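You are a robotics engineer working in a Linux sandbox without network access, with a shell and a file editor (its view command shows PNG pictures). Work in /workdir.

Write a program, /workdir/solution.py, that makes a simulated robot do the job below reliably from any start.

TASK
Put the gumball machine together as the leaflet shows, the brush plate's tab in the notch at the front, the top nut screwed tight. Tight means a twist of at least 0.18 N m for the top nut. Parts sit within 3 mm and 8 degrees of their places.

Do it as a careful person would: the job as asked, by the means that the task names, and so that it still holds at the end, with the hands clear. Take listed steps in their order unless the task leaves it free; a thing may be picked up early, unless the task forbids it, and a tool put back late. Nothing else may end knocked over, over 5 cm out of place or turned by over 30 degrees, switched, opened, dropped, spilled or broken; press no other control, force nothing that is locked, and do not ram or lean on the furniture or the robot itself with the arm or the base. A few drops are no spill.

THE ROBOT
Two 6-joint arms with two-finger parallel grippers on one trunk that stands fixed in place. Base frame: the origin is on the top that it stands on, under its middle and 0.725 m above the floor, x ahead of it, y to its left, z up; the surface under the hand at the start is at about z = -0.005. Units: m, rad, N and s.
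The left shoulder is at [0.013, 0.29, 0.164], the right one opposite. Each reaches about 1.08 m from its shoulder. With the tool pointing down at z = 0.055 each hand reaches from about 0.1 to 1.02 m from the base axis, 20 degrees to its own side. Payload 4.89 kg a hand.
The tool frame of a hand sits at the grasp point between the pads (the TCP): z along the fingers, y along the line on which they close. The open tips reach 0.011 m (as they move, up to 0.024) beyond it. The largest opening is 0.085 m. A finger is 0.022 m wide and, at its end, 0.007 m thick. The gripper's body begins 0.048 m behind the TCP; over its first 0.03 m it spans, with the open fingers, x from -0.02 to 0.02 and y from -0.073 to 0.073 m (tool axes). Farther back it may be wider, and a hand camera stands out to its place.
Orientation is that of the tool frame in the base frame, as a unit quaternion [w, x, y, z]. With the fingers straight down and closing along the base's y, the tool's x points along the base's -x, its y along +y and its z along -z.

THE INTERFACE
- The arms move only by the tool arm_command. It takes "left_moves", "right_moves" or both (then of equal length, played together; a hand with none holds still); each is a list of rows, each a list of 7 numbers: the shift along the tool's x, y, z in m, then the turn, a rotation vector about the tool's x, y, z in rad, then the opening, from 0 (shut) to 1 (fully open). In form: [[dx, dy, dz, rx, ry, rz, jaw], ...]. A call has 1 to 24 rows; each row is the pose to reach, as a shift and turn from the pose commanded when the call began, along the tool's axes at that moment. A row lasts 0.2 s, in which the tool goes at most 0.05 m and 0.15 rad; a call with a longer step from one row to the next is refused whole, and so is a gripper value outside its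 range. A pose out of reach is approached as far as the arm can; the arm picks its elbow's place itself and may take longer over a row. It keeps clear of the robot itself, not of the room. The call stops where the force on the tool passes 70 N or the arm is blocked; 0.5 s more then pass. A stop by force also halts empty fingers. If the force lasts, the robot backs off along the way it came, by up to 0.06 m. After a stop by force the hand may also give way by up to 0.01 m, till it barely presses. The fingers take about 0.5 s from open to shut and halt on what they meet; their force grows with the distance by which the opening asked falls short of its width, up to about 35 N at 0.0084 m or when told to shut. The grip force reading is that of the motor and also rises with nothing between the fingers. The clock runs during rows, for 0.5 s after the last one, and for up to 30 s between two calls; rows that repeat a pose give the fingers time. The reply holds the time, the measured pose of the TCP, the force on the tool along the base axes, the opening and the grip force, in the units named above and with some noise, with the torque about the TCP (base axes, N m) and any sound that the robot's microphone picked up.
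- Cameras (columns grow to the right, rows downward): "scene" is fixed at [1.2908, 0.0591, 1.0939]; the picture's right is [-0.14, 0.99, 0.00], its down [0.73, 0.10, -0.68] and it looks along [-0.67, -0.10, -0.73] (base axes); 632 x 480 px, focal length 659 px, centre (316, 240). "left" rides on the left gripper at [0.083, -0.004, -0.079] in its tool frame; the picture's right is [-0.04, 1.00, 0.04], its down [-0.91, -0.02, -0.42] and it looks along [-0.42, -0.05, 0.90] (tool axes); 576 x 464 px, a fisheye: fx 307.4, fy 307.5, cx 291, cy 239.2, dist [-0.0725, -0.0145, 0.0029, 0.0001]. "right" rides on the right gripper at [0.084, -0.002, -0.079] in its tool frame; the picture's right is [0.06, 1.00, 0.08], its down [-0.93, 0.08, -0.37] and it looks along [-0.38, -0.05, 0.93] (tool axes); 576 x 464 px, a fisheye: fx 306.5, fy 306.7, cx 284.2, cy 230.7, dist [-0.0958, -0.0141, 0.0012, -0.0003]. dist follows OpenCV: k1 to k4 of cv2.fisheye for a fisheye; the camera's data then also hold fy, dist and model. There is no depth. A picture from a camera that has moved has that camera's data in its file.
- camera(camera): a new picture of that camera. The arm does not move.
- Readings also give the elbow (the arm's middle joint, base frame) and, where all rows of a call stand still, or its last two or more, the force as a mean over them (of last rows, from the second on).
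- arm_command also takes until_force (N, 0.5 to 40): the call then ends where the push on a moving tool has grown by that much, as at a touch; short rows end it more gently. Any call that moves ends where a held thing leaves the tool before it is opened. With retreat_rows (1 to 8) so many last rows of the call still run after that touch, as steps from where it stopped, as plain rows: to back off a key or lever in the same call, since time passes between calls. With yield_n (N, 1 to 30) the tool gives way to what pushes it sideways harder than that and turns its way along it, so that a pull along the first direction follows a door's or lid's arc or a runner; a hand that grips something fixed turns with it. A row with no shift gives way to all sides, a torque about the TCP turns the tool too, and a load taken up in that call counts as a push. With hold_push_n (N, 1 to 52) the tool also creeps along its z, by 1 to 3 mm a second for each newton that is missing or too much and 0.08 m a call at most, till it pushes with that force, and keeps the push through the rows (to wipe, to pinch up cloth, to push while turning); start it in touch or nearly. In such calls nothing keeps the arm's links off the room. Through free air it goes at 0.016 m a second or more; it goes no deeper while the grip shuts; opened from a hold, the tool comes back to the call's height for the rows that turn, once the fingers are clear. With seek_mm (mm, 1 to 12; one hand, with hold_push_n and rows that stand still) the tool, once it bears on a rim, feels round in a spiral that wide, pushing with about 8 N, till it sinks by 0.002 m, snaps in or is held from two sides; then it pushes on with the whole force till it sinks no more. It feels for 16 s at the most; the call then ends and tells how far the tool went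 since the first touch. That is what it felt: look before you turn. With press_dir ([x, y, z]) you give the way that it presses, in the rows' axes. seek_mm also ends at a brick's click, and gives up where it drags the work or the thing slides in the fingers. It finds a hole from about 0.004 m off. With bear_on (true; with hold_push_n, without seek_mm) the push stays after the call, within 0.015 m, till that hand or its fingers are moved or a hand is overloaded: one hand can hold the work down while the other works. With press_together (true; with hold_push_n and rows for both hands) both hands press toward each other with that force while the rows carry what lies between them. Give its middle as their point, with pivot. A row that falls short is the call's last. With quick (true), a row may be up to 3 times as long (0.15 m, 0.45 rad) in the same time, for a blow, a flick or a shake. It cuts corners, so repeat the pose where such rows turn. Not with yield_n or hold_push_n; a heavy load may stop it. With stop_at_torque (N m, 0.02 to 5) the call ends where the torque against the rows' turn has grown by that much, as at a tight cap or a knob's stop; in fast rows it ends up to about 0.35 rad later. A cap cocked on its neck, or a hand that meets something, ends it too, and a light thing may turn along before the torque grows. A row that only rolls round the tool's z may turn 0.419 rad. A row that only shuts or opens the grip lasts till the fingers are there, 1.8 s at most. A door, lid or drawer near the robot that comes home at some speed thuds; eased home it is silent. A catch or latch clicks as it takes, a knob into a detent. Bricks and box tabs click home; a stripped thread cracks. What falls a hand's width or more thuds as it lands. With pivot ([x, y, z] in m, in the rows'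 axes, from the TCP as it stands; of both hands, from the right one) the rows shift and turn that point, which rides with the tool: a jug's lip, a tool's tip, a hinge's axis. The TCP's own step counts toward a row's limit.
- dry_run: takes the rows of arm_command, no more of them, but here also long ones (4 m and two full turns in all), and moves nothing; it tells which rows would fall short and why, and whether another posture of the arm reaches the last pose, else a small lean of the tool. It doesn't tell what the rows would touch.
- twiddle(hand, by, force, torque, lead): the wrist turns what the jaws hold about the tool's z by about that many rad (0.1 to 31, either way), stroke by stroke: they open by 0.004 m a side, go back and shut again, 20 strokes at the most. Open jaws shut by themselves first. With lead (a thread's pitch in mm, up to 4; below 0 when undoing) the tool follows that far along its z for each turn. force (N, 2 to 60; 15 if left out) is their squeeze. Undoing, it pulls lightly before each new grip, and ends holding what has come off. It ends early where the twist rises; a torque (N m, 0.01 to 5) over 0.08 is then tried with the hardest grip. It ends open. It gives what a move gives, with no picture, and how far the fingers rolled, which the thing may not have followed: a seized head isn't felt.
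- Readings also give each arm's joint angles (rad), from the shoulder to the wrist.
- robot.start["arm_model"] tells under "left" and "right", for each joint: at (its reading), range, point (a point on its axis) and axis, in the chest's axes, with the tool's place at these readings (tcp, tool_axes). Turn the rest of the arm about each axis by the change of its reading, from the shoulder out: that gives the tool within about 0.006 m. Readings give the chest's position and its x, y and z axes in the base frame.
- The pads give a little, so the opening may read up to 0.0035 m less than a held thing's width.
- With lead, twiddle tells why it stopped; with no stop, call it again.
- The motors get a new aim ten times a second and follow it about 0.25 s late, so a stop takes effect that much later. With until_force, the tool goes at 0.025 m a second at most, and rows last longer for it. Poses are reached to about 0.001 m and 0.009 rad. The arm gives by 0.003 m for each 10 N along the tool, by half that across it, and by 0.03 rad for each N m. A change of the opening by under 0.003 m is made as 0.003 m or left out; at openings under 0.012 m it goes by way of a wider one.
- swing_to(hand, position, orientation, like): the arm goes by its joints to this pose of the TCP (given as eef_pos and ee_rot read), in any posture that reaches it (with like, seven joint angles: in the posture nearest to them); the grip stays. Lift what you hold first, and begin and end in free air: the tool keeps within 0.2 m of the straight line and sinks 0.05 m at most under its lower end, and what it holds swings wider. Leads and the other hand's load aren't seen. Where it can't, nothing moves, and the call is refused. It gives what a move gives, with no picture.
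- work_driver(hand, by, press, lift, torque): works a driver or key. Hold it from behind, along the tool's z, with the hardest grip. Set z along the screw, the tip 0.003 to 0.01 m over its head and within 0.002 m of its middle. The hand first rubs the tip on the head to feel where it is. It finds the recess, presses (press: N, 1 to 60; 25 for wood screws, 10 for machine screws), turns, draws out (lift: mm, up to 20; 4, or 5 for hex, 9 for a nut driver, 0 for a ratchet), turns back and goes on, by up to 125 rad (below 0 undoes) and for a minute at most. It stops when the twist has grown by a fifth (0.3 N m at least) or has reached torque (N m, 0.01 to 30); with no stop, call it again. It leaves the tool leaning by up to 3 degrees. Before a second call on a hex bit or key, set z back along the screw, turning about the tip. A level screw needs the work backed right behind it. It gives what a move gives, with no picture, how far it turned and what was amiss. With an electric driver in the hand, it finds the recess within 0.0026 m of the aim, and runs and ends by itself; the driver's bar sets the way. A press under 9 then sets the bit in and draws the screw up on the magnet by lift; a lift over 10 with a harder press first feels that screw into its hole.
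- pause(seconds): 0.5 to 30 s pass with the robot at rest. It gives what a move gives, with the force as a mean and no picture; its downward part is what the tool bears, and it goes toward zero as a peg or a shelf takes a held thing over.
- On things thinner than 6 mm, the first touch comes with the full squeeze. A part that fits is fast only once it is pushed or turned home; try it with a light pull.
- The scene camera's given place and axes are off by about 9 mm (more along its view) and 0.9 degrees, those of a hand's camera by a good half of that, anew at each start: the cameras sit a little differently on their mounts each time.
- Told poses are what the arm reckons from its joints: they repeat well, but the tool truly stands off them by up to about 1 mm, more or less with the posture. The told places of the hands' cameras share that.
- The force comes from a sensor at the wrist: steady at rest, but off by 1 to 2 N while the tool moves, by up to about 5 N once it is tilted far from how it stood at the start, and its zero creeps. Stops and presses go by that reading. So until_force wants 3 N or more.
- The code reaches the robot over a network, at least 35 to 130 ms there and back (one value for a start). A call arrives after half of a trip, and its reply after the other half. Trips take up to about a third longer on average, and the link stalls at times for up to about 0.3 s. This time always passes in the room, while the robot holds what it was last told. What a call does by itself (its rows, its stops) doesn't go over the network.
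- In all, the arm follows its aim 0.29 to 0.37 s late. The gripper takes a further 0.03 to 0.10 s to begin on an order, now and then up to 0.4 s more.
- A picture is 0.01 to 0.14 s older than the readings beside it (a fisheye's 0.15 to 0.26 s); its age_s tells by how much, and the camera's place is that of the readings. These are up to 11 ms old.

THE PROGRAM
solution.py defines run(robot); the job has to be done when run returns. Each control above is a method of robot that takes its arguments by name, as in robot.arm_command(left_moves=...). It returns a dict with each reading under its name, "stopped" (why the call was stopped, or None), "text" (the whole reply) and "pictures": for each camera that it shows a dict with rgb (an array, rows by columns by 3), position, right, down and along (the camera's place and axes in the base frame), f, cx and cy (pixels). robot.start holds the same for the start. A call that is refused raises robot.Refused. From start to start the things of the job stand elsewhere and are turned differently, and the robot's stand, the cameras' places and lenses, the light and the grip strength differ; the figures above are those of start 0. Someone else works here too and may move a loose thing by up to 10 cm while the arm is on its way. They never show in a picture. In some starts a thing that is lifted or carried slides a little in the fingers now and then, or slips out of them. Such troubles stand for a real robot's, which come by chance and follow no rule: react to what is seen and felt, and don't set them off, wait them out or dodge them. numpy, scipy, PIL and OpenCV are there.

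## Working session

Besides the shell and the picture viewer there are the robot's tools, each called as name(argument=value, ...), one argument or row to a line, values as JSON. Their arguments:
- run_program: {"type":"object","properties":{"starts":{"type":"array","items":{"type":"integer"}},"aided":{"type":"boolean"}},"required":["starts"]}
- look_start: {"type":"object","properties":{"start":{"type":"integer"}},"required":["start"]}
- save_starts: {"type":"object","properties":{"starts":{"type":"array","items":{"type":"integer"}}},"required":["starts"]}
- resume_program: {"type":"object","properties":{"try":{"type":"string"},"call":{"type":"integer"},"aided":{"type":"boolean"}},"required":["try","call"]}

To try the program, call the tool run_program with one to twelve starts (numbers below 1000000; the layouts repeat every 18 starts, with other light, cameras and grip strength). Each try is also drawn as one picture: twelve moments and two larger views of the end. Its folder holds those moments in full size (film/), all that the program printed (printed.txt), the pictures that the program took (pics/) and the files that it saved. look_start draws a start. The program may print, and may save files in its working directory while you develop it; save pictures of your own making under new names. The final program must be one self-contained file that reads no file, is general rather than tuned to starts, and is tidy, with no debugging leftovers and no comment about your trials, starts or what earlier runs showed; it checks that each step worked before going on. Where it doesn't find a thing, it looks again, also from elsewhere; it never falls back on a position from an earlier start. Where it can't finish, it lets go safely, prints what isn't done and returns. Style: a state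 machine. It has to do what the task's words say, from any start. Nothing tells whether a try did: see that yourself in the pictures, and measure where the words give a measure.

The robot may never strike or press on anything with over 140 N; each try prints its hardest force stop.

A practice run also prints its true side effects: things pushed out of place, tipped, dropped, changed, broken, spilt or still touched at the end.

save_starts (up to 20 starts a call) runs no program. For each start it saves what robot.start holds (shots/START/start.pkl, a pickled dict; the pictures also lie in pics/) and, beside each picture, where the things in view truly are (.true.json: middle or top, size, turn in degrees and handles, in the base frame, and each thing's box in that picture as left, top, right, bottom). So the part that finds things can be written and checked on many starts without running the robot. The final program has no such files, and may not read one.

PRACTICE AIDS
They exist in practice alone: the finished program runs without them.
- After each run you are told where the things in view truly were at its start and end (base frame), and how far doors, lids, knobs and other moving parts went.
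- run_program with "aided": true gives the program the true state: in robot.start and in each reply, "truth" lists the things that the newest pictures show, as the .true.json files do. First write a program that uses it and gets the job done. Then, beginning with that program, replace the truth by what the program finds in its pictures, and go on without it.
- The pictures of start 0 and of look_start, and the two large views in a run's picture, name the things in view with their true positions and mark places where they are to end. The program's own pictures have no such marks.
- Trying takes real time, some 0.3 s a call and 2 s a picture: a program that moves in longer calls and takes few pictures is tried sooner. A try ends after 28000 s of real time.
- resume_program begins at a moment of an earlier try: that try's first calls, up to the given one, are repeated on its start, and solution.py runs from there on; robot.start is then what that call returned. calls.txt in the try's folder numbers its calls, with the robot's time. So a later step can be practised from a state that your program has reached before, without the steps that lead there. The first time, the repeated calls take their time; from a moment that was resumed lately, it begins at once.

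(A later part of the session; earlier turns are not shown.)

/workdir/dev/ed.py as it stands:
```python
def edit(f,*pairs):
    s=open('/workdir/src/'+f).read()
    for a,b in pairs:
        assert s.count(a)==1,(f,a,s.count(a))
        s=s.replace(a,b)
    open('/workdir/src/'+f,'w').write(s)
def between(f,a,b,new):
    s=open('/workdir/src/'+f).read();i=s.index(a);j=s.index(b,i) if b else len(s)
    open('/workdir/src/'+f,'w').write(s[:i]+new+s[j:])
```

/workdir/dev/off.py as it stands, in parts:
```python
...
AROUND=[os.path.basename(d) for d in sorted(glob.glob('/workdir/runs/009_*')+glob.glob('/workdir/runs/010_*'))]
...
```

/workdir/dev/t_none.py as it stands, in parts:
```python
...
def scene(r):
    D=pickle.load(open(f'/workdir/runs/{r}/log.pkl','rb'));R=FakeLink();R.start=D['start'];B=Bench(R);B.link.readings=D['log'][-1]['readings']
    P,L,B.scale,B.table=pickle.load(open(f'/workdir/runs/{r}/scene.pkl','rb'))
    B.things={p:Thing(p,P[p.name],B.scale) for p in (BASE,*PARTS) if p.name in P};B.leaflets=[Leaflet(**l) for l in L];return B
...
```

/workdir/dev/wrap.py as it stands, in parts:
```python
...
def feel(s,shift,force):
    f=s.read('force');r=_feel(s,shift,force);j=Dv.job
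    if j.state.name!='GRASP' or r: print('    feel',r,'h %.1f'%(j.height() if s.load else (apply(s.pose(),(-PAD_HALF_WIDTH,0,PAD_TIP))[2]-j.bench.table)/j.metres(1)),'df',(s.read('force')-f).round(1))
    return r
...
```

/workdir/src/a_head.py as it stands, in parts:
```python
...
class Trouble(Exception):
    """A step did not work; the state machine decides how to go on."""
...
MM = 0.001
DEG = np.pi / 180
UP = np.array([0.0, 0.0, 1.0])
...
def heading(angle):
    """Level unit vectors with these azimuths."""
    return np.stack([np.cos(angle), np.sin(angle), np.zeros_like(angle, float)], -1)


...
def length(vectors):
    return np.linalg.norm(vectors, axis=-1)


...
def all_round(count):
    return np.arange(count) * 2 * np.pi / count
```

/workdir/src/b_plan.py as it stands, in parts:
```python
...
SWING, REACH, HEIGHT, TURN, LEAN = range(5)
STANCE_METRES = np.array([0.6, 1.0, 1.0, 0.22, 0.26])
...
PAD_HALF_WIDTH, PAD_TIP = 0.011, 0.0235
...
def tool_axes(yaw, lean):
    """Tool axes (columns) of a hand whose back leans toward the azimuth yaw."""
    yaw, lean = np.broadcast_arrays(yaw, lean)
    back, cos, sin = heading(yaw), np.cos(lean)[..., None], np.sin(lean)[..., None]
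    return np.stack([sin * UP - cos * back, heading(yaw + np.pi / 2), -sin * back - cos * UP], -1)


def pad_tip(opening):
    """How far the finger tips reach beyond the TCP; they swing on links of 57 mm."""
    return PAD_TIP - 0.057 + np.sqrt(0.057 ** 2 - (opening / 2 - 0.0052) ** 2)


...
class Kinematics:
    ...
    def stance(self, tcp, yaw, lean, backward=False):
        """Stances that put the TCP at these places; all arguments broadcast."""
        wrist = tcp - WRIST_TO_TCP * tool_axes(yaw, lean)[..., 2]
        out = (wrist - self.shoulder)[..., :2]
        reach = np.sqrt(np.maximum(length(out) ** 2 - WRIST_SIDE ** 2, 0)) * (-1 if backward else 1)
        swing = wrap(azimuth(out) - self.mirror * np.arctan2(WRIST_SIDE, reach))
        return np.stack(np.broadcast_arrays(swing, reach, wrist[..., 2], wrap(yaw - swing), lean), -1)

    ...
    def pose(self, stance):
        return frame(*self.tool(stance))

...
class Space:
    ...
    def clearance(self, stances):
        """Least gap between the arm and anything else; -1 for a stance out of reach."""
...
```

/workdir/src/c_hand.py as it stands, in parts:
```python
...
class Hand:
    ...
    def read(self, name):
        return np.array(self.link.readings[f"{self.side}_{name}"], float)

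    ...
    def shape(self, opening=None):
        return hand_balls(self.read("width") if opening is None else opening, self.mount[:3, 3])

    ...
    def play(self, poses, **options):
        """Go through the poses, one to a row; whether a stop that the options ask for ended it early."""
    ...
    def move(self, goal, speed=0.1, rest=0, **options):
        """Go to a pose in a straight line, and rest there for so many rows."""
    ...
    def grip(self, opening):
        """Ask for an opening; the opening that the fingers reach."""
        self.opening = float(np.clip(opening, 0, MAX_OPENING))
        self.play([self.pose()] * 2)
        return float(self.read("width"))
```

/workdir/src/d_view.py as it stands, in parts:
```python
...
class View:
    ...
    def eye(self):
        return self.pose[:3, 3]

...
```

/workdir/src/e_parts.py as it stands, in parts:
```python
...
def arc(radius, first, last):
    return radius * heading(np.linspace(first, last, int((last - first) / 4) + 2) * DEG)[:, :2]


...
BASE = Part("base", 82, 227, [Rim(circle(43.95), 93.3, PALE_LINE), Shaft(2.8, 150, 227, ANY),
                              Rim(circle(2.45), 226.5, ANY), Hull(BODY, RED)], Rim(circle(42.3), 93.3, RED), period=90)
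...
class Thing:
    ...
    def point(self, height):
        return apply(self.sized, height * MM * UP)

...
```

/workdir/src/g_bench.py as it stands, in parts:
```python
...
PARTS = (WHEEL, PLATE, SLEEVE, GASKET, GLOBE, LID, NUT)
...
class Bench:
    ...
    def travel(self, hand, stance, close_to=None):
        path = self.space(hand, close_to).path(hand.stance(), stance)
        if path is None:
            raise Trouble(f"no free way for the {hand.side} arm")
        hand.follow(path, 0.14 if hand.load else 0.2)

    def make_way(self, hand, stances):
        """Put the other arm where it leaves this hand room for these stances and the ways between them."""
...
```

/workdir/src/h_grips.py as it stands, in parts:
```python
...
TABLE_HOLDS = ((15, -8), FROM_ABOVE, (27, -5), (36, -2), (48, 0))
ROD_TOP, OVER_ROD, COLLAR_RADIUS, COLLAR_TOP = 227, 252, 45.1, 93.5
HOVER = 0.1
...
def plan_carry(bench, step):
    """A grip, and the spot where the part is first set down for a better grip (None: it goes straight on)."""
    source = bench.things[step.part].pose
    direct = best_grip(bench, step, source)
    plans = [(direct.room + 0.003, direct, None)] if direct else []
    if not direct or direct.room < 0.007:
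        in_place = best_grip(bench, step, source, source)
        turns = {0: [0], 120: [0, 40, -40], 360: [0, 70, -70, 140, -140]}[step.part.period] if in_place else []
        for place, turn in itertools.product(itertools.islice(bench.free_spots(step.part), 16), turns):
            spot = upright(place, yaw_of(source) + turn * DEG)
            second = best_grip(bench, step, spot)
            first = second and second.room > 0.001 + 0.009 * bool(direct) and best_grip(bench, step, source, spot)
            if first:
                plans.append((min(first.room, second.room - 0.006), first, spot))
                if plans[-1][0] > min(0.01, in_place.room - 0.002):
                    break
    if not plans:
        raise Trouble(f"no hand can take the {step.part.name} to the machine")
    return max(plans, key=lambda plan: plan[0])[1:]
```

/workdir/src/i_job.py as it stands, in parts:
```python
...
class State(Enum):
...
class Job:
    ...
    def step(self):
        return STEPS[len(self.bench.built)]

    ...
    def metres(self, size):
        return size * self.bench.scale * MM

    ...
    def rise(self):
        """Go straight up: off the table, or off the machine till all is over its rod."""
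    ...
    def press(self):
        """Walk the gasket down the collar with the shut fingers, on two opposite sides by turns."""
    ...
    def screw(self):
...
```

```bash
cd /workdir && cat src/i_job.py
```

```text
# ---------------------------------------------------------------------------------------------
# The job
# ---------------------------------------------------------------------------------------------

class State(Enum):
    SURVEY = auto()     # find the base, the parts and the leaflets
    CHOOSE = auto()     # choose a hand and a grip for the next part
    APPROACH = auto()   # go over the part and look at it again
    GRASP = auto()
    SET_DOWN = auto()   # put it on the table, to take it anew
    CARRY = auto()      # bring it over the rod
    AIM = auto()        # look at the machine and at the part in the hand
    LOWER = auto()      # feel the way down to its seat
    RELEASE = auto()
    PRESS = auto()      # push the gasket home
    SCREW = auto()      # start the nut on its thread
    TIGHTEN = auto()
    INSPECT = auto()    # see that the part sits in its place
    RECOVER = auto()    # get the hand free after a step that failed
    SEEK = auto()       # find a part that was lost
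    FINISH = auto()
    DONE = auto()


TOUCH = 4               # N; a touch that the force sensor tells from its noise
MOST_SETBACKS = 7       # for each part
TAPS = np.concatenate([0.0007 * ring * heading(all_round(6 * ring)) for ring in (1, 2, 3)])
THREAD_PITCH = 1.0      # mm


class Job:
    """Each state is the method of that name; it returns the next state, or raises Trouble."""

    def __init__(self, robot):
        self.bench = Bench(robot)
        self.state, self.setbacks = State.SURVEY, 0
        self.grip = None
        self.source = self.spot = None      # where the part was taken from; where it is to be set down
        self.fit_error = np.eye(4)          # of a free fit to the part in the hand

    def run(self):
        while self.state is not State.DONE:
            self.state = self.act()

    def act(self):
        try:
            return getattr(self, self.state.name.lower())()
        except Trouble as trouble:
            print(f"{self.state.name}: {trouble}")
            self.setbacks += 1
            if self.setbacks > MOST_SETBACKS + 2 or self.state is State.SURVEY:
                return State.FINISH
            return State.RECOVER

    @property
    def step(self):
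        return STEPS[len(self.bench.built)]

    @property
    def part(self):
        return self.step.part

    @property
    def hand(self):
        return self.grip.hand

    @property
    def base(self):
        return self.bench.things[BASE]

    def metres(self, size):
        return size * self.bench.scale * MM

    def height(self):
        """Where the held part's foot is on the machine."""
        return (self.hand.carried().position[2] - self.base.position[2]) / self.metres(1)

    def over_part(self, height):
        foot = self.bench.things[self.part].position + height * UP
        return self.grip.stance(foot, self.grip.pick_yaw, self.bench.scale)

    def holding_at(self, height):
        """The tool's pose that holds the part upright over its goal, with its foot at this height."""
        goal, held = self.base.pose if self.spot is None else self.spot, self.hand.load.pose
        tool = frame(axes=tool_axes(self.grip.place_yaw, self.grip.lean))
        tool = turned(tool, tilt_of(tool @ held) * unit(np.cross((tool @ held)[:3, 2], UP)), np.zeros(3))
        if self.part.period:
            likenesses = 360 / self.part.period
            tool = turned(tool, wrap(likenesses * (yaw_of(goal) - yaw_of(tool @ held))) / likenesses * UP, np.zeros(3))
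        return shifted(tool, goal[:3, 3] + self.metres(height) * UP - (tool @ held)[:3, 3])

    def rise(self):
        """Go straight up: off the table, or off the machine till all is over its rod."""
        hand = self.hand
        lowest = hand.carried().position if hand.load else apply(hand.pose(), (-PAD_HALF_WIDTH, 0, PAD_TIP))
        at_machine = length((lowest - self.base.position)[:2]) < 0.08
        way = self.bench.table + (self.metres(OVER_ROD) if at_machine else HOVER) - lowest[2]
        if way > 0:
            hand.move(shifted(hand.pose(), way * UP), rest=1)

    # The part in the hand

    def free_fit(self, thing, view, pinch):
        """The held part, fitted with all the freedom that it has between the pads."""
        axes = self.hand.pose()[:3, :3].T
        turns = [0.1 * axes[1], 0.02 * np.cross(axes[1], UP), 0.1 * bool(self.part.period) * UP]
        for reach in (0.006, 0):
            thing = thing.fitted([view], may_move(0.005 * axes, turns), reach, pinch)
        return thing

    def pinch(self):
        """The point at which the pads hold the part."""
        aside = self.grip.side * self.metres(self.step.aside) * self.hand.pose()[:3, 1]
        return self.hand.carried().point(self.step.low + 5) + aside

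    def check_hold(self):
        """See whether the part has slid in the fingers; the view that was taken for it."""
        hand, view, pinch = self.hand, self.bench.look(self.hand), self.pinch()
        was, (_, across, along) = hand.carried(), hand.pose()[:3, :3].T
        guesses = [replace(was, pose=shifted(turned(was.pose, sag * DEG * across, pinch), slide * along))
                   for slide in (0, 0.007) for sag in (0, -8, 8)]
        free = max((self.free_fit(guess, view, pinch) for guess in guesses), key=lambda thing: thing.agreement)
        # One view tells the depth poorly, and the tilt of a flat part too: these change only on clear evidence.
        turns = [0.05 * bool(self.part.period) * UP]
        if self.part in (SLEEVE, GLOBE):
            turns = [0.05 * across, 0.02 * np.cross(across, UP)]
        freedom = may_move([0.001 * across, 0.005 * along], turns)
        thing = was.fitted([view], freedom, 0.008, pinch)
        moved = replace(free, pose=free.pose @ self.fit_error)
        change = inverse(thing.pose) @ moved.pose
        if free.agreement > thing.agreement + 0.08 and (tilt_of(change) > 2.5 * DEG or length(change[:3, 3]) > 0.002):
            thing = moved.fitted([view], freedom, 0.002, pinch)
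        if max(thing.agreement, free.agreement) < 0.3 or tilt_of(thing.pose) > 20 * DEG:
            raise Trouble(f"the {self.part.name} sits badly in the fingers")
        hand.load = replace(thing, pose=inverse(hand.pose()) @ thing.pose)
        return view

    # From the table to the machine

    def survey(self):
        self.bench.survey()
        return State.CHOOSE

    def choose(self):
        self.grip, self.spot = plan_carry(self.bench, self.step)
        return State.APPROACH

    def approach(self):
        bench, hand, part = self.bench, self.hand, self.part
        goal = self.base.point(OVER_ROD) if self.spot is None else self.spot[:3, 3]
        bench.make_way(hand, [self.over_part(HOVER), self.over_part(0),
                              self.grip.stance(goal, self.grip.place_yaw, bench.scale)])
        hand.opening = MAX_OPENING
        for height in (HOVER, 0.035):
            bench.travel(hand, self.over_part(height), close_to=part)
            view, was = bench.look(hand), bench.things[part]
            thing = was.fitted([view], on_the_level(part), 0.007)
            if thing.agreement < 0.45 or length(thing.position - was.position) > 0.008:
                print(f"the {part.name} is not where it was")
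                bench.hunt([part], [view], was.position)
                return State.CHOOSE
            bench.things[part] = thing
        return State.GRASP

    def grasp(self):
        bench, hand, part, width = self.bench, self.hand, self.part, self.metres(self.step.width)
        hand.grip(width + 0.016)
        goal = hand.arm.pose(self.over_part(0))
        hand.move(shifted(goal, 0.025 * UP))
        if hand.feel(goal[:3, 3] - hand.pose()[:3, 3], TOUCH):
            if hand.pose()[2, 3] > goal[2, 3] + 0.003:
                raise Trouble(f"the fingers met something above the {part.name}")
            hand.move(shifted(hand.pose(), 0.002 * UP))
        if not -0.0035 < hand.grip(0) - width < 0.003 or hand.read("width") < 0.0015:
            raise Trouble(f"the fingers did not close on the {part.name}")
        view = bench.look(hand)
        thing = bench.things.pop(part).fitted([view], on_the_level(part), 0.005)
        self.source, hand.load = thing.pose, replace(thing, pose=inverse(hand.pose()) @ thing.pose)
        self.fit_error = inverse(self.free_fit(thing, view, self.pinch()).pose) @ thing.pose
        hand.move(shifted(hand.pose(), 0.02 * UP), 0.04)
        hand.move(shifted(goal, HOVER * UP), rest=1)
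        self.check_hold()
        return State.CARRY if self.spot is None else State.SET_DOWN

    def bring_to(self, height):
        stance = self.hand.arm.stance_of(self.holding_at(height))
        self.bench.make_way(self.hand, [stance])
        self.bench.travel(self.hand, stance)

    def let_go(self):
        self.hand.move(shifted(self.hand.pose(), 0.0005 * UP))
        self.hand.load = None
        self.hand.grip(self.hand.read("width") + 0.012)

    def set_down(self):
        self.bring_to(HOVER / self.metres(1))
        with contextlib.suppress(Trouble):
            self.check_hold()
        self.hand.move(self.holding_at(25), rest=1)
        if not self.hand.feel(-self.metres(33) * UP, TOUCH) or self.height() > 15:
            raise Trouble(f"the {self.part.name} did not come to stand on the table")
        thing = self.hand.carried()
        self.bench.things[self.part] = replace(
            thing, pose=upright((*thing.position[:2], self.bench.table), yaw_of(thing.pose)))
        self.let_go()
        self.rise()
        return State.CHOOSE if self.setbacks <= MOST_SETBACKS else State.FINISH

    def carry(self):
        self.bring_to(OVER_ROD)
        return State.AIM

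    # Onto the machine

    def seated(self, step):
        """A step's part as it is to sit on the machine."""
        return Thing(step.part, shifted(self.base.pose, self.metres(step.seat) * UP), self.bench.scale)

    def look_past(self, view, guide):
        """Two views of the guide past the held part, with the hand turned as it is for this view."""
        bench, hand, above = self.bench, self.hand, self.hand.pose()
        shifts = np.concatenate([reach * heading(all_round(18)) for reach in (0.03, 0.06, 0.09, 0.12)])
        stances = np.array([hand.arm.stance_of(shifted(above, shift)) for shift in shifts])
        room = bench.space(hand).clearance(np.linspace(hand.stance(), stances, 6))
        view = view.without(hand.carried().solids())
        sight = [replace(guide, pose=shifted(guide.pose, -shift)).outline(view)[3] for shift in shifts]
        sight = np.where(room.min(0) > min(0.004, room[0, 0] - 0.001), sight, 0)
        worth = np.outer(sight, sight) * np.minimum(length(shifts - shifts[:, None]), 0.15)
        views = []
        for chosen in np.unravel_index(np.argmax(worth), worth.shape):
            hand.follow([hand.stance(), stances[chosen]], 0.12)
            views.append(bench.look(hand).without(hand.carried().solids()))
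        return views

    def aim(self):
        guide = self.seated(STEPS[PARTS.index(LID)]) if LID in self.bench.built else self.base
        views = self.look_past(self.check_hold(), guide)
        seen = guide.fitted(views, on_the_level(guide.part, 0.001), 0.006)
        if seen.agreement < 0.4:
            raise Trouble("the machine is not where it was")
        self.base.pose = seen.pose @ inverse(guide.pose) @ self.base.pose
        self.base.pose[2, 3] = self.bench.table
        self.hand.move(self.holding_at(OVER_ROD), rest=1)
        self.check_hold()
        return State.LOWER

    def lower(self):
        hand, step = self.hand, self.step
        while self.height() > step.entry + 9:
            if hand.move(self.holding_at(max(self.height() - 100, step.entry + 6)), 0.025, until_force=6):
                raise Trouble(f"the {self.part.name} met something above its guide")
        self.check_hold()
        line = self.holding_at(step.entry + 4)
        hand.move(line, rest=1)
        deepest, taps, tap = np.inf, [], np.zeros(3)
        while True:
            way = (line[:3, 3] + tap - hand.pose()[:3, 3]) * (1, 1, 0)
            touched = hand.feel(way - self.metres(min(self.height() - step.stop + 6, 45)) * UP, TOUCH)
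            if self.height() < step.stop - 4.5:
                raise Trouble(f"the {self.part.name} met nothing at its seat")
            if touched and self.height() < step.stop + (2.5 if self.part is NUT else 4):
                return State.SCREW if self.part is NUT else State.RELEASE
            if touched:
                if self.height() < deepest - 2:
                    deepest, taps, line = self.height(), list(TAPS), shifted(hand.pose(), 0.002 * UP)
                if not taps:
                    raise Trouble(f"the {self.part.name} does not go down to its seat")
                tap = taps.pop(0)
                hand.move(shifted(line, tap), rest=1)

    def release(self):
        self.let_go()
        self.rise()
        return State.PRESS if self.part is GASKET else State.INSPECT

    def press(self):
        """Walk the gasket down the collar with the shut fingers, on two opposite sides by turns."""
        bench, hand, lean, above, home = self.bench, self.hand, -14 * DEG, 107, self.step.seat + 10

        def stances(yaws, height):
            edge = self.base.point(height) - (self.metres(COLLAR_RADIUS) + 0.0025) * heading(yaws)
            return hand.arm.stance(edge - tool_axes(yaws, lean) @ (-PAD_HALF_WIDTH, 0, PAD_TIP), yaws, lean)

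        hand.grip(0)
        halves = all_round(24)[:, None] + np.linspace(0, np.pi, 24)
        room = bench.space(hand, BASE).clearance([stances(halves, height) for height in (76, OVER_ROD)]).min((0, 2))
        apart = length((stances(halves, OVER_ROD)[:, [0, -1]] - hand.stance()) * STANCE_METRES)
        best, end = np.unravel_index(np.argmax(np.minimum(room, 0.03)[:, None] - 0.005 * apart), apart.shape)
        if room[best] < 0:
            raise Trouble("no room to press the gasket")
        yaws, tops = halves[best, ::-1 if end else 1], [above, 98]
        bench.travel(hand, stances(yaws[0], OVER_ROD))
        for force in range(14, 41, 3):
            start = hand.arm.pose(stances(yaws[0], above))
            hand.move(start, rest=1)
            hand.feel(self.metres(tops[-1] - 4 - force / 3 - above) * UP, force)
            tops.append(above + (hand.pose()[2, 3] - start[2, 3]) / self.metres(1))
            hand.move(start)
            if max(tops[-3:]) < home:
                self.rise()
                return State.INSPECT
            hand.play([hand.arm.pose(stance) for stance in stances(yaws, above)])
            yaws = yaws[::-1]
        raise Trouble("the gasket does not go home")

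    def screw(self):
        hand, axis, stroke = self.hand, self.hand.carried().position, 2.5
        for angle in (max(stroke - 2.9 - hand.stance()[TURN], 0.3), -stroke):
            hand.play([turned(hand.pose(), share * angle * UP, axis) for share in np.linspace(0.05, 1, 20)],
                      hold_push_n=4)
        before = self.height()
        hand.feel(0.006 * UP, 7)
        if self.height() > before + 1.5:
            raise Trouble("the top nut did not catch its thread")
        self.let_go()
        return State.TIGHTEN

    def tighten(self):
        hand, rolled, tight = self.hand, 0.0, 0
        for torque in (0.28, 0.28, 0.28, 0.28, 0.25, 0.22, 0.22):
            foot = max(self.step.stop - THREAD_PITCH * rolled / (2 * np.pi), self.step.seat)
            yaw = azimuth(hand.pose()[:3, 1]) - np.pi / 2
            hand.move(frame(self.base.point(foot + 7) + PAD_TIP * UP, tool_axes(yaw, 0)))
            reply = self.bench.link.call("twiddle", hand=hand.side, by=15, torque=torque, lead=THREAD_PITCH)
            hand.opening = float(hand.read("width"))
            rolled += reply["fingers rolled"]
            tight = tight + 1 if "torque asked" in (reply["stopped"] or "") else 0
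            if tight == 2:
                hand.move(shifted(hand.pose(), 0.04 * UP))
                return State.INSPECT
        raise Trouble("the top nut does not come tight")

    def inspect(self):
        self.hand.grip(MAX_OPENING)
        wanted = self.seated(self.step)
        views = [self.bench.look(self.hand)]
        seen = wanted.fitted(views, on_the_level(self.part), 0.003)
        self.bench.built.append(self.part)
        self.setbacks = 0
        return State.CHOOSE if len(self.bench.built) < len(STEPS) else State.FINISH

    # When a step has failed

    def recover(self):
        return State.FINISH

    def finish(self):
        for hand in self.bench.hands:
            with contextlib.suppress(Trouble):
                self.bench.draw_in(hand)
        missing = [part.name for part in PARTS if part not in self.bench.built]
        print("not fitted: " + ", ".join(missing) if missing else "the gumball machine is put together")
        return State.DONE


def run(robot):
    Job(robot).run()
```

```bash
cd /workdir && cat dev/wrap.py dev/build.sh dev/ed.py dev/pics.py dev/t_none.py; cat /tmp/common.py
```

```text
# ---- development wrapper ----
import pickle,time,os,sys,glob,traceback
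np.set_printoptions(precision=4,suppress=True,linewidth=200)
class Dv: calls=0;robot=None;pics=0;job=None;stop=None;resume=None;scene=()
def _ids(): return {**{'P'+k:v for k,v in globals().items() if isinstance(v,Part)},**{'S%d'%i:s for i,s in enumerate(STEPS)},**{'T'+s.name:s for s in State},**{'C'+k:v for k,v in globals().items() if isinstance(v,type) and v.__module__==Part.__module__},'robot':Dv.robot}
def dump(o,f):
    I={id(v):k for k,v in _ids().items() if v is not None}
    class P(pickle.Pickler):
        def persistent_id(s,x): return I.get(id(x))
    with open(f,'wb') as h: P(h).dump(o)
def undump(f):
    I=_ids()
    class U(pickle.Unpickler):
        def persistent_load(s,k): return I[k]
    return U(open(f,'rb')).load()
Lens.__getstate__=lambda s:{**{k:v for k,v in vars(s).items() if k!='all_rays'},'_shape':s.all_rays.shape}
def _set(s,d): h,w,_=d.pop('_shape');vars(s).update(d);s.all_rays=s.rays(np.stack(np.meshgrid(np.arange(w),np.arange(h)),-1))
Lens.__setstate__=_set
View.__getstate__=lambda s:{k:v for k,v in vars(s).items() if k in('rgb','lens','told','balls','solids')}
def _setv(s,d): vars(s).update(d);s.smooth=cv2.GaussianBlur(s.rgb.astype(np.float32),(0,0),0.8);s.clear=s.unblocked()
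View.__setstate__=_setv
def note(tag,*a):
    if a and isinstance(a[0],Thing):
        t,w=a[:2];R=a[2][:3,:3] if len(a)>2 else np.eye(3)
        print('   ',tag,t.part.name,'pic',Dv.pics-1,'agree %.2f seen %.2f'%(t.agreement,t.seen),'shift',((t.position-w.position)@R*1e3).round(2),'turn',(rotation_vector(t.pose[:3,:3]@w.pose[:3,:3].T)@R/DEG).round(2),'at',t.position)
    else: print('   ',tag,*a)
_call=Link.call
def call(s,control,**k):
    Dv.calls+=1;r=_call(s,control,**k)
    with open('replies.txt','a') as f: f.write(f'--- {Dv.calls} {control} { {a:b for a,b in k.items() if "moves" not in a} }\n{r.get("text")}\n')
    for l in r.get('text','').split('\n'):
        if re_sound(l): print('    !',Dv.calls,l)
    return r
def re_sound(l): return any(w in l for w in('sound','heard','click','thud','crack','left the','slip'))
Link.call=call
_look=Bench.look
def look(s,hand):
    v=_look(s,hand);j=Dv.job
    dump(dict(view=v,side=hand.side,tool=hand.pose(),state=j.state.name,things=s.things,built=s.built,held=hand.load,grip=j.grip and {k:v for k,v in vars(j.grip).items() if k!='hand'},scale=s.scale,table=s.table,call=Dv.calls,readings={k:v for k,v in s.link.readings.items() if k not in('pictures','arm_model')}),'pic%03d.pkl'%Dv.pics);Dv.pics+=1
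    return v
Bench.look=look
_act=Job.act
def act(s):
    n=len(s.bench.built)
    rd=s.bench.link.readings;s.bench.link.readings={k:v for k,v in rd.items() if k!='pictures'}
    dump((s,Dv.calls,Dv.pics),'state%d.pkl'%Dv.calls) if not os.path.exists('state%d.pkl'%Dv.calls) else None
    print('[call %d t %.0f real %.0f] %d %s'%(Dv.calls,rd['time'],time.time()-Dv.t0,n,s.state.name),flush=True)
    if Dv.stop and (n,s.state.name)==Dv.stop and Dv.acted: return State.DONE
    Dv.acted=True
    r=_act(s)
    if s.state is State.CHOOSE and s.grip: print('    grip',s.grip.hand.side,s.grip.hold,s.grip.side,'yaws %.0f %.0f room %.0f'%(s.grip.pick_yaw/DEG,s.grip.place_yaw/DEG,s.grip.room*1e3),'' if s.spot is None else s.spot[:2,3])
    return r
Job.act=act
def run(robot):
    Dv.robot=robot;Dv.t0=time.time();Dv.acted=False
    if Dv.resume:
        Dv.job,Dv.calls,Dv.pics=undump(glob.glob('/workdir/runs/%s*/state%d.pkl'%Dv.resume)[0]);Dv.job.bench.link.readings=robot.start
    else: Dv.job=Job(robot)
    try: (probe if 'probe' in globals() else Job.run)(Dv.job)
    except Exception: traceback.print_exc(file=sys.stdout)
def tru(j,*names):
    r=j.bench.link.call('camera',camera='scene')
    print('    TRUE',[(t['name'],t['centre'],t['foot_top_z'],t['yaw']) for t in r.get('truth',[]) if any(n in t['name'] for n in names)])

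NM={'lid':'gumball machine lid','base':'gumball machine base'}
def vs_truth(t):
    T=[x for x in (getattr(Dv,'truth',None) or []) if x['name']==NM.get(t.part.name,t.part.name)]
    if not T: return ''
    c=apply(t.sized,np.array([{'brush plate':16.5,'base':6.3}.get(t.part.name,0),0,t.part.height/2])*MM)
    return 'true-est %s'%((np.array(T[0]['centre'])-c)*1e3).round(0)+(' yaw %.0f'%(wrap((360/t.part.period)*((T[0]['yaw']-90)*DEG-yaw_of(t.pose)))*t.part.period/360/DEG) if t.part.period else '')
_call2=Link.call
def call2(s,control,**k):
    r=_call2(s,control,**k)
    if control=='camera': Dv.truth=r.get('truth')
    if control=='twiddle': print('    twiddle',k['torque'],r['fingers rolled'],r['stopped'])
    return r
Link.call=call2
_fit=Thing.fitted
def fitted(s,*a,**k):
    r=_fit(s,*a,**k);who=sys._getframe(1).f_code.co_name
    if who in('approach','grasp','aim','inspect','sits'): print('    fit %s pic %d agree %.2f seen %.2f shift'%(s.part.name,Dv.pics-1,r.agreement,r.seen),((r.position-s.position)*1e3).round(1),'yaw %.1f'%(wrap(yaw_of(r.pose)-yaw_of(s.pose))/DEG),vs_truth(r))
    if who=='free_fit': Dv.free=max(getattr(Dv,'free',0),r.agreement)
    return r
Thing.fitted=fitted
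_ch=Job.check_hold
def check_hold(s):
    w=s.hand.load;Dv.free=0
    try: return _ch(s)
    finally:
        t=s.hand.load;p=s.step.low+5;d=(t.point(p)-w.point(p))*1e3;a=rotation_vector(t.pose[:3,:3]@w.pose[:3,:3].T)/DEG
        print('    %s pic %d agree %.2f free %.2f slide'%('SLID' if length(d)>1.5 or length(a)>2 else 'hold',Dv.pics-1,t.agreement,Dv.free),d.round(1),'turn',a.round(1),vs_truth(s.hand.carried()))
Job.check_hold=check_hold
_feel=Hand.feel
def feel(s,shift,force):
    f=s.read('force');r=_feel(s,shift,force);j=Dv.job
    if j.state.name!='GRASP' or r: print('    feel',r,'h %.1f'%(j.height() if s.load else (apply(s.pose(),(-PAD_HALF_WIDTH,0,PAD_TIP))[2]-j.bench.table)/j.metres(1)),'df',(s.read('force')-f).round(1))
    return r
Hand.feel=feel
#!/bin/bash
# usage: build.sh "python statements" [extra file]
cd /workdir; cat src/*.py dev/wrap.py $2 > solution.py; echo "$1" >> solution.py; python -c "import ast;ast.parse(open('solution.py').read())"
def edit(f,*pairs):
    s=open('/workdir/src/'+f).read()
    for a,b in pairs:
        assert s.count(a)==1,(f,a,s.count(a))
        s=s.replace(a,b)
    open('/workdir/src/'+f,'w').write(s)
def between(f,a,b,new):
    s=open('/workdir/src/'+f).read();i=s.index(a);j=s.index(b,i) if b else len(s)
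    open('/workdir/src/'+f,'w').write(s[:i]+new+s[j:])
exec(open('/workdir/dev/off.py').read())
exec(open('/workdir/dev/wrap.py').read())
def pic(run,i): return undump(glob.glob(f'/workdir/runs/{run}*/pic{i:03d}.pkl')[0])
def held(p): return replace(p['held'],pose=p['tool']@p['held'].pose)
def show(run,I,cols=3,scale=.8): mont([pic(run,i)['view'].rgb for i in I],cols,scale=scale)
if len(sys.argv)>2 and sys.argv[0].endswith('pics.py'):
    if os.path.exists('/tmp/v.png'): os.remove('/tmp/v.png')
    show(sys.argv[1],[int(a) for a in sys.argv[2:]])
def state(run,c): return undump(glob.glob(f'/workdir/runs/{run}*/state{c}.pkl')[0])[0]
def sideview(p,h=(60,110),r=70,res=.2,g=5,c=None):
    v=p['view'];b=p['things'][BASE];s=p['scale'];c=b.position if c is None else c;a=azimuth(v.eye-c)
    return plane(dict(rgb=v.rgb),c,s*heading(a+np.pi/2),s*UP,(-r,r),h,res,.8,g,v.pixels)
exec(open('/workdir/dev/off.py').read())
def scene(r):
    D=pickle.load(open(f'/workdir/runs/{r}/log.pkl','rb'));R=FakeLink();R.start=D['start'];B=Bench(R);B.link.readings=D['log'][-1]['readings']
    P,L,B.scale,B.table=pickle.load(open(f'/workdir/runs/{r}/scene.pkl','rb'))
    B.things={p:Thing(p,P[p.name],B.scale) for p in (BASE,*PARTS) if p.name in P};B.leaflets=[Leaflet(**l) for l in L];return B
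def topmap(B,title):
    im=np.full((300,330,3),255,np.uint8);P=lambda p:(int(200-p[1]*-220*-1*-1*-1+0) if False else int(110-p[1]*240),int(250-p[0]*240))
    for l in B.leaflets:
        for c in l.placed(l.corners()): cv2.polylines(im,[np.array([P(x) for x in c])],True,(150,150,150))
    for y in(.42,-.42,0): cv2.circle(im,P((.06*(y!=0),y)),18,(0,0,0))
    for p,t in B.things.items():
        cv2.circle(im,P(t.position),int(p.radius*.24*B.scale),(255,0,0));cv2.putText(im,p.name.split()[-1][:2],P(t.position),0,.4,(0,0,255))
        if p.period: cv2.line(im,P(t.position),P(t.position+.06*t.pose[:3,0]),(0,160,0))
    cv2.putText(im,title,(3,14),0,.5,(0,0,0));cv2.rectangle(im,(0,0),(329,299),(0,0,0));return im
if __name__=='__main__' and sys.argv[0].endswith('t_none.py'):
  ims=[]
  for r in AROUND[:18]:
    B=scene(r);base=B.things[BASE];L=int(r.split('start')[1])%18;print('layout',L,'base',base.position[:2],round(yaw_of(base.pose)/DEG));ims.append(topmap(B,str(L)))
    for s in STEPS:
        if not possible_grips(B,s):
            t=B.things[s.part];print('  ',s.part.name,t.position[:2],round(yaw_of(t.pose)/DEG))
            for h in B.hands:
              for hold in (s.holds[-1],FROM_ABOVE)[:1+(s.part is not NUT)]:
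                g=Grip(h,s,hold,1 if s.aside else 0)
                a=room_for(B,g,s.part,[t.position,t.position+HOVER*UP],all_round(48))[0];b=room_for(B,g,BASE,[base.point(s.seat),base.point(275)],all_round(48))[0]
                f=lambda a:''.join('#' if x>.004 else '_' if x==-1 else ':' if x>-.008 else '.' for x in a)
                print('     ',h.side[0],'%2d'%hold[0],f(a),f(b))
        B.things.pop(s.part);B.built.append(s.part)
  mont(ims,5)
def side_look(B,hand,point,distance,lean=-45,prefer=None):
    yaws=all_round(48);leans=np.full(48,lean*DEG);axes=tool_axes(yaws,leans)
    eyes=point-distance*axes@hand.mount[:3,2]
    st=hand.arm.stance(eyes-axes@hand.mount[:3,3],yaws,leans);room=B.space(hand).clearance(st)
    w=4*np.minimum(room,.03)-.06*length((st-hand.stance())*STANCE_METRES)-9*(room<.01)
    if prefer is not None: w-=.3*np.abs(wrap(azimuth(eyes-point)-prefer))
    B.travel(hand,st[np.argmax(w)]);v=B.look(hand);print('    side pic',Dv.pics-1,'az',azimuth(v.eye-point)/DEG);return v
```

```bash
cd /workdir && cat dev/off.py dev/t_relay.py && python - <<'E'
exec(open('dev/ed.py').read())
edit('h_grips.py',('''    return max(plans, key=lambda plan: plan[0])[1:]
''','''    return max(plans, key=lambda plan: plan[0])[1:]


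def plan_press(bench):
    """A hand, and the stances that take its shut fingers half way round the collar, just above it."""
    base, lean, way = bench.things[BASE], -14 * DEG, np.linspace(-1, 1, 24)
    sides, plans = all_round(24)[:, None] + way * np.pi / 2, []
    for hand, skew in itertools.product(bench.hands, np.array([0, 20, 40]) * DEG):
        yaws, gaps = sides - skew * way, 0.0025 + 0.007 * np.abs(np.sin(skew * way))[:, None]
        tips = base.point(OVER_COLLAR) - (COLLAR_RADIUS * bench.scale * MM + gaps) * heading(sides)
        arcs = hand.arm.stance(tips - tool_axes(yaws, lean) @ (-PAD_HALF_WIDTH, 0, PAD_TIP), yaws, lean)
        space = bench.space(hand, BASE, other=False)
        space.in_tool = hand.shape(0)
        room = space.clearance([raised(arcs, rise) for rise in (-0.033, 0.16)]).min((0, 2))
        plans += [(min(room[at], 0.025) - 0.01 * skew - 0.004 * length((arc[0] - hand.stance()) * STANCE_METRES),
                   hand, arc) for at in np.flatnonzero(room > 0) for arc in (arcs[at], arcs[at, ::-1])]
    if not plans:
        raise Trouble("no room to press the gasket")
    return max(plans, key=lambda plan: plan[0])[1:]
'''),('ROD_TOP, OVER_ROD, COLLAR_RADIUS, COLLAR_TOP = 227, 252, 45.1, 93.5','ROD_TOP, OVER_ROD, COLLAR_RADIUS, COLLAR_TOP, OVER_COLLAR = 227, 252, 45.1, 93.5, 107'))
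edit('b_plan.py',('''def pad_tip(opening):''','''def raised(stances, rise):
    return stances + rise * np.eye(5)[HEIGHT]


def pad_tip(opening):'''))
between('i_job.py','    def press(self):','    def screw(self):','''    def press(self):
        """Walk the gasket down the collar with the shut fingers, on two opposite sides by turns."""
        hand, stances = plan_press(self.bench)
        self.grip.hand, poses, tops = hand, [hand.arm.pose(stance) for stance in stances], [OVER_COLLAR, 98]
        hand.grip(0)
        self.bench.make_way(hand, [raised(stances[0], 0.16), *stances[::5]])
        self.bench.travel(hand, raised(stances[0], 0.16))
        hand.move(poses[0], rest=1)
        for force in range(14, 41, 3):
            hand.feel(self.metres(tops[-1] - 4 - force / 3 - OVER_COLLAR) * UP, force)
            tops.append(OVER_COLLAR + (hand.pose()[2, 3] - poses[0][2, 3]) / self.metres(1))
            hand.move(poses[0])
            if max(tops[-3:]) < self.step.seat + 10:
                self.rise()
                return State.INSPECT
            hand.play(poses + poses[-1:])
            poses.reverse()
        raise Trouble("the gasket does not go home")

''')
E
cat > dev/t_press.py <<'E'
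exec(open('/workdir/dev/t_none.py').read())
for r in AROUND[:18]:
    B=scene(r);L=int(r.split('start')[1])%18
    for p in PARTS[:4]: B.things.pop(p);B.built.append(p)
    h,a=plan_press(B);sp=B.space(h,BASE,other=False);sp.in_tool=h.shape(0)
    print(L,h.side,'span %.0f'%((a[-1,SWING]+a[-1,TURN]-a[0,SWING]-a[0,TURN])/DEG),'room %.0f'%(1e3*sp.clearance(raised(a,-.033)).min()), 'maxstep %.2f'%np.abs(np.diff(a[:,TURN])).max())
E
python dev/t_press.py
```

```text
import pickle,sys,glob,time,os;sys.path.insert(0,'/workdir/dev')
from mont import *
for f in sorted(glob.glob('/workdir/src/*.py')): exec(compile(open(f).read(),f,'exec'))
np.set_printoptions(precision=4,suppress=True,linewidth=170)
def toolpose(p,h=None):
    r=p['readings'];h=h or p['cam'];return frame(r[h+'_eef_pos'],Rotation.from_quat(np.roll(r[h+'_ee_rot'],-1)).as_matrix())
def load(run,verbose=True):
    D=pickle.load(open(glob.glob(f'/workdir/runs/{run}*/log.pkl')[0],'rb'))
    D['lens']={c:Lens(p) for c,p in D['start']['pictures'].items() if c!='scene'}
    D['V']=[View(p,D['lens'][p['cam']]) if p['cam']!='scene' else None for p in D['log']]
    for cam in('left','right'):
        I=[i for i,p in enumerate(D['log']) if p['cam']==cam and p['tag'] in('start','around')];V=[D['V'][i] for i in I]
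        for v in V: v.clear[cv2.blur(v.rgb.max(2),(5,5))<35]=0
        n=calibrate_aim(V);m=calibrate_place(V,inverse(toolpose(D['log'][I[0]]))@V[0].told,D['log'][I[1]]['readings'][cam+'_width'])
        c=V[0].lens.correction
        if verbose: print(cam,n,m,c[:3,3]*1e3,rotation_vector(c[:3,:3])/DEG)
    return D
from cam0 import plane
def side(D,i,c,ur,vr,res,g=5,gam=.8):
    v=D['V'][i];c=np.array(c,float);a=azimuth(v.eye-c)
    print(i,'elev %.0f dist %.3f'%(np.degrees(np.arcsin(unit(v.eye-c)[2])),length(v.eye-c)))
    return plane(D['log'][i],c,heading(a+np.pi/2),UP,ur,vr,res,gam,g,v.pixels)
def top(D,i,c,a,r,res,g=5,gam=.8):
    return plane(D['log'][i],c,heading(np.array(a)),heading(np.array(a+np.pi/2)),(-r,r),(-r,r),res,gam,g,D['V'][i].pixels)
def crop(v,c,r,K):
    u=v.pixels(np.array(c));return cv2.resize(cv2.getRectSubPix(v.rgb,(2*r,2*r),tuple(map(float,np.rint(u)+.5))),None,fx=K,fy=K,interpolation=cv2.INTER_CUBIC)
def cached(run):
    """load with calibration cached"""
    d=glob.glob(f'/workdir/runs/{run}*/log.pkl')[0];f=d.replace('log.pkl','cal.pkl')
    if not os.path.exists(f):
        D=load(run);pickle.dump({c:l.correction for c,l in D['lens'].items()},open(f,'wb'));return D
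    D=pickle.load(open(d,'rb'));D['lens']={c:Lens(p) for c,p in D['start']['pictures'].items() if c!='scene'}
    for c,m in pickle.load(open(f,'rb')).items():
        if c!='scene': D['lens'][c].correction=m
    D['V']=[View(p,D['lens'][p['cam']]) if p['cam']!='scene' else None for p in D['log']];return D
AROUND=[os.path.basename(d) for d in sorted(glob.glob('/workdir/runs/009_*')+glob.glob('/workdir/runs/010_*'))]
import json,re
TRUTH=json.load(open('/workdir/dev/truth.json'))
def truth(run): return TRUTH[str(int(re.search(r'start(\d+)',glob.glob(f'/workdir/runs/{run}*')[0])[1])%18)]
def true_scale(run): return truth(run)['globe']['size'][0]/.134
def plot(x,Y,title='',step=2,w=300,h=200):
    im=np.full((h,w,3),255,np.uint8);Y=np.reshape(Y,(len(x),-1));lo,hi=Y.min(),Y.max();X=lambda x_:(x_-x[0])/(x[-1]-x[0])*(w-10)+5
    for t in np.arange(np.ceil(x[0]/step)*step,x[-1],step): cv2.line(im,(int(X(t)),14),(int(X(t)),h-12),(215,215,215));cv2.putText(im,'%g'%t,(int(X(t))-7,h-2),0,.33,(0,0,0))
    for j in range(Y.shape[1]): cv2.polylines(im,[np.c_[X(x),h-14-(Y[:,j]-lo)/(hi-lo+1e-9)*(h-30)].astype(np.int32)],False,[(255,0,0),(0,160,0),(0,0,255),(0,0,0)][j%4],1,cv2.LINE_AA)
    cv2.putText(im,f'{title} [{lo:.0f},{hi:.0f}]',(4,11),0,.4,(0,0,0));return im
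NAMES={'candy wheel':WHEEL,'brush plate':PLATE,'rod sleeve':SLEEVE,'gasket':GASKET,'globe':GLOBE,'gumball machine lid':LID,'top nut':NUT,'gumball machine base':BASE}
def true_thing(run,name):
    t=truth(run)[name];k=true_scale(run);a=(t['yaw']-90)*DEG;c=np.array(t['centre'])-{'brush plate':.0165,'gumball machine base':.0063}.get(name,0)*k*heading(np.array(a));c[2]=t['foot_top_z'][0]
    return Thing(NAMES[name],upright(c,a),k)
class FakeLink: pass
def masked(run):
    D=cached(run);R=FakeLink();R.start=D['start'];B=Bench(R)
    for h in B.hands: h.lens=D['lens'][h.side]
    for i,p in enumerate(D['log']):
        B.link.readings=p['readings']
        if p['cam']!='scene': D['V'][i]=B.view(B.hands[p['cam']=='right'],p)
    for c in('left','right'): calibrate_colour([v for p,v in zip(D['log'],D['V']) if p['cam']==c and p['tag'] in('start','around')])
    D['HV']=[v for p,v in zip(D['log'],D['V']) if p['cam']!='scene' and p['tag'] in('start','around')];D['B']=B;return D
def overlay(v,ths,r=None,size=380):
    ths=ths if isinstance(ths,list) else [ths];P=np.concatenate([t.outline(v)[1] for t in ths]);c=np.rint((P.min(0)+P.max(0))/2) if len(P) else np.array([288,232]);r=r or (int(np.ptp(P,axis=0).max()/2+8) if len(P) else 200);K=size/(2*r)
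    im=cv2.resize(cv2.getRectSubPix(v.rgb,(2*r,2*r),tuple(map(float,c+.5))),(size,size),interpolation=cv2.INTER_CUBIC)
    for t in ths:
        e,px,nr,_=t.outline(v)
        if not len(px): continue
        fo,st=nearest_edges(v,px,nr,e.shades,1.5)
        for p,s in zip(px,st): cv2.circle(im,tuple(np.rint(((p-c-.5+r)*K-.5)*8).astype(int).tolist()),8,(0,255,255) if s>3 else (255,0,255),-1,cv2.LINE_AA,3)
    return im
exec(open('/workdir/dev/t_none.py').read())
for r in AROUND[:18]:
    L=int(r.split('start')[1])%18
    if len(sys.argv)>1 and str(L) not in sys.argv[1:]: continue
    B=scene(r);B.overview=masked(r)['HV'];B.leaflets=[replace(l,width=l.width-.007,table=B.table) for l in B.leaflets];out=[]
    for s in STEPS:
        for k in range(3):
            t=time.time()
            try: g,spot=plan_carry(B,s)
            except Trouble as e: out.append('NONE '+s.part.name);break
            out.append('%s%s%d:%d'%(s.part.name.split()[-1][:2],g.hand.side[0].upper(),g.hold[0],g.room*1e3)+('' if spot is None else '->(%.2f,%.2f)'%tuple(spot[:2,3]))+('[%ds]'%(time.time()-t) if time.time()-t>2 else ''))
            if spot is None: break
            B.things[s.part].pose=spot
        B.things.pop(s.part);B.built.append(s.part)
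    print(L,' '.join(out),flush=True)
0 left span 180 room 46 maxstep 0.17
1 left span 180 room 47 maxstep 0.17
2 left span 180 room 46 maxstep 0.17
3 left span 180 room 46 maxstep 0.17
4 right span -180 room 47 maxstep 0.17
5 left span 180 room 45 maxstep 0.17
6 right span 180 room 46 maxstep 0.17
7 right span -180 room 46 maxstep 0.18
8 left span 100 room 44 maxstep 0.09
9 left span 180 room 35 maxstep 0.17
10 right span 180 room 50 maxstep 0.17
11 right span -180 room 48 maxstep 0.18
12 right span -180 room 39 maxstep 0.16
13 right span 180 room 41 maxstep 0.17
14 left span 180 room 49 maxstep 0.17
15 left span -100 room 45 maxstep 0.08
16 right span -180 room 46 maxstep 0.18
17 right span 180 room 44 maxstep 0.18
```

```bash
cd /workdir && dev/build.sh "" && df -h /workdir | tail -1 && du -sh runs
```

```text
/dev/vda        252G  2.9G   79G   4% /
1.3G	runs
```

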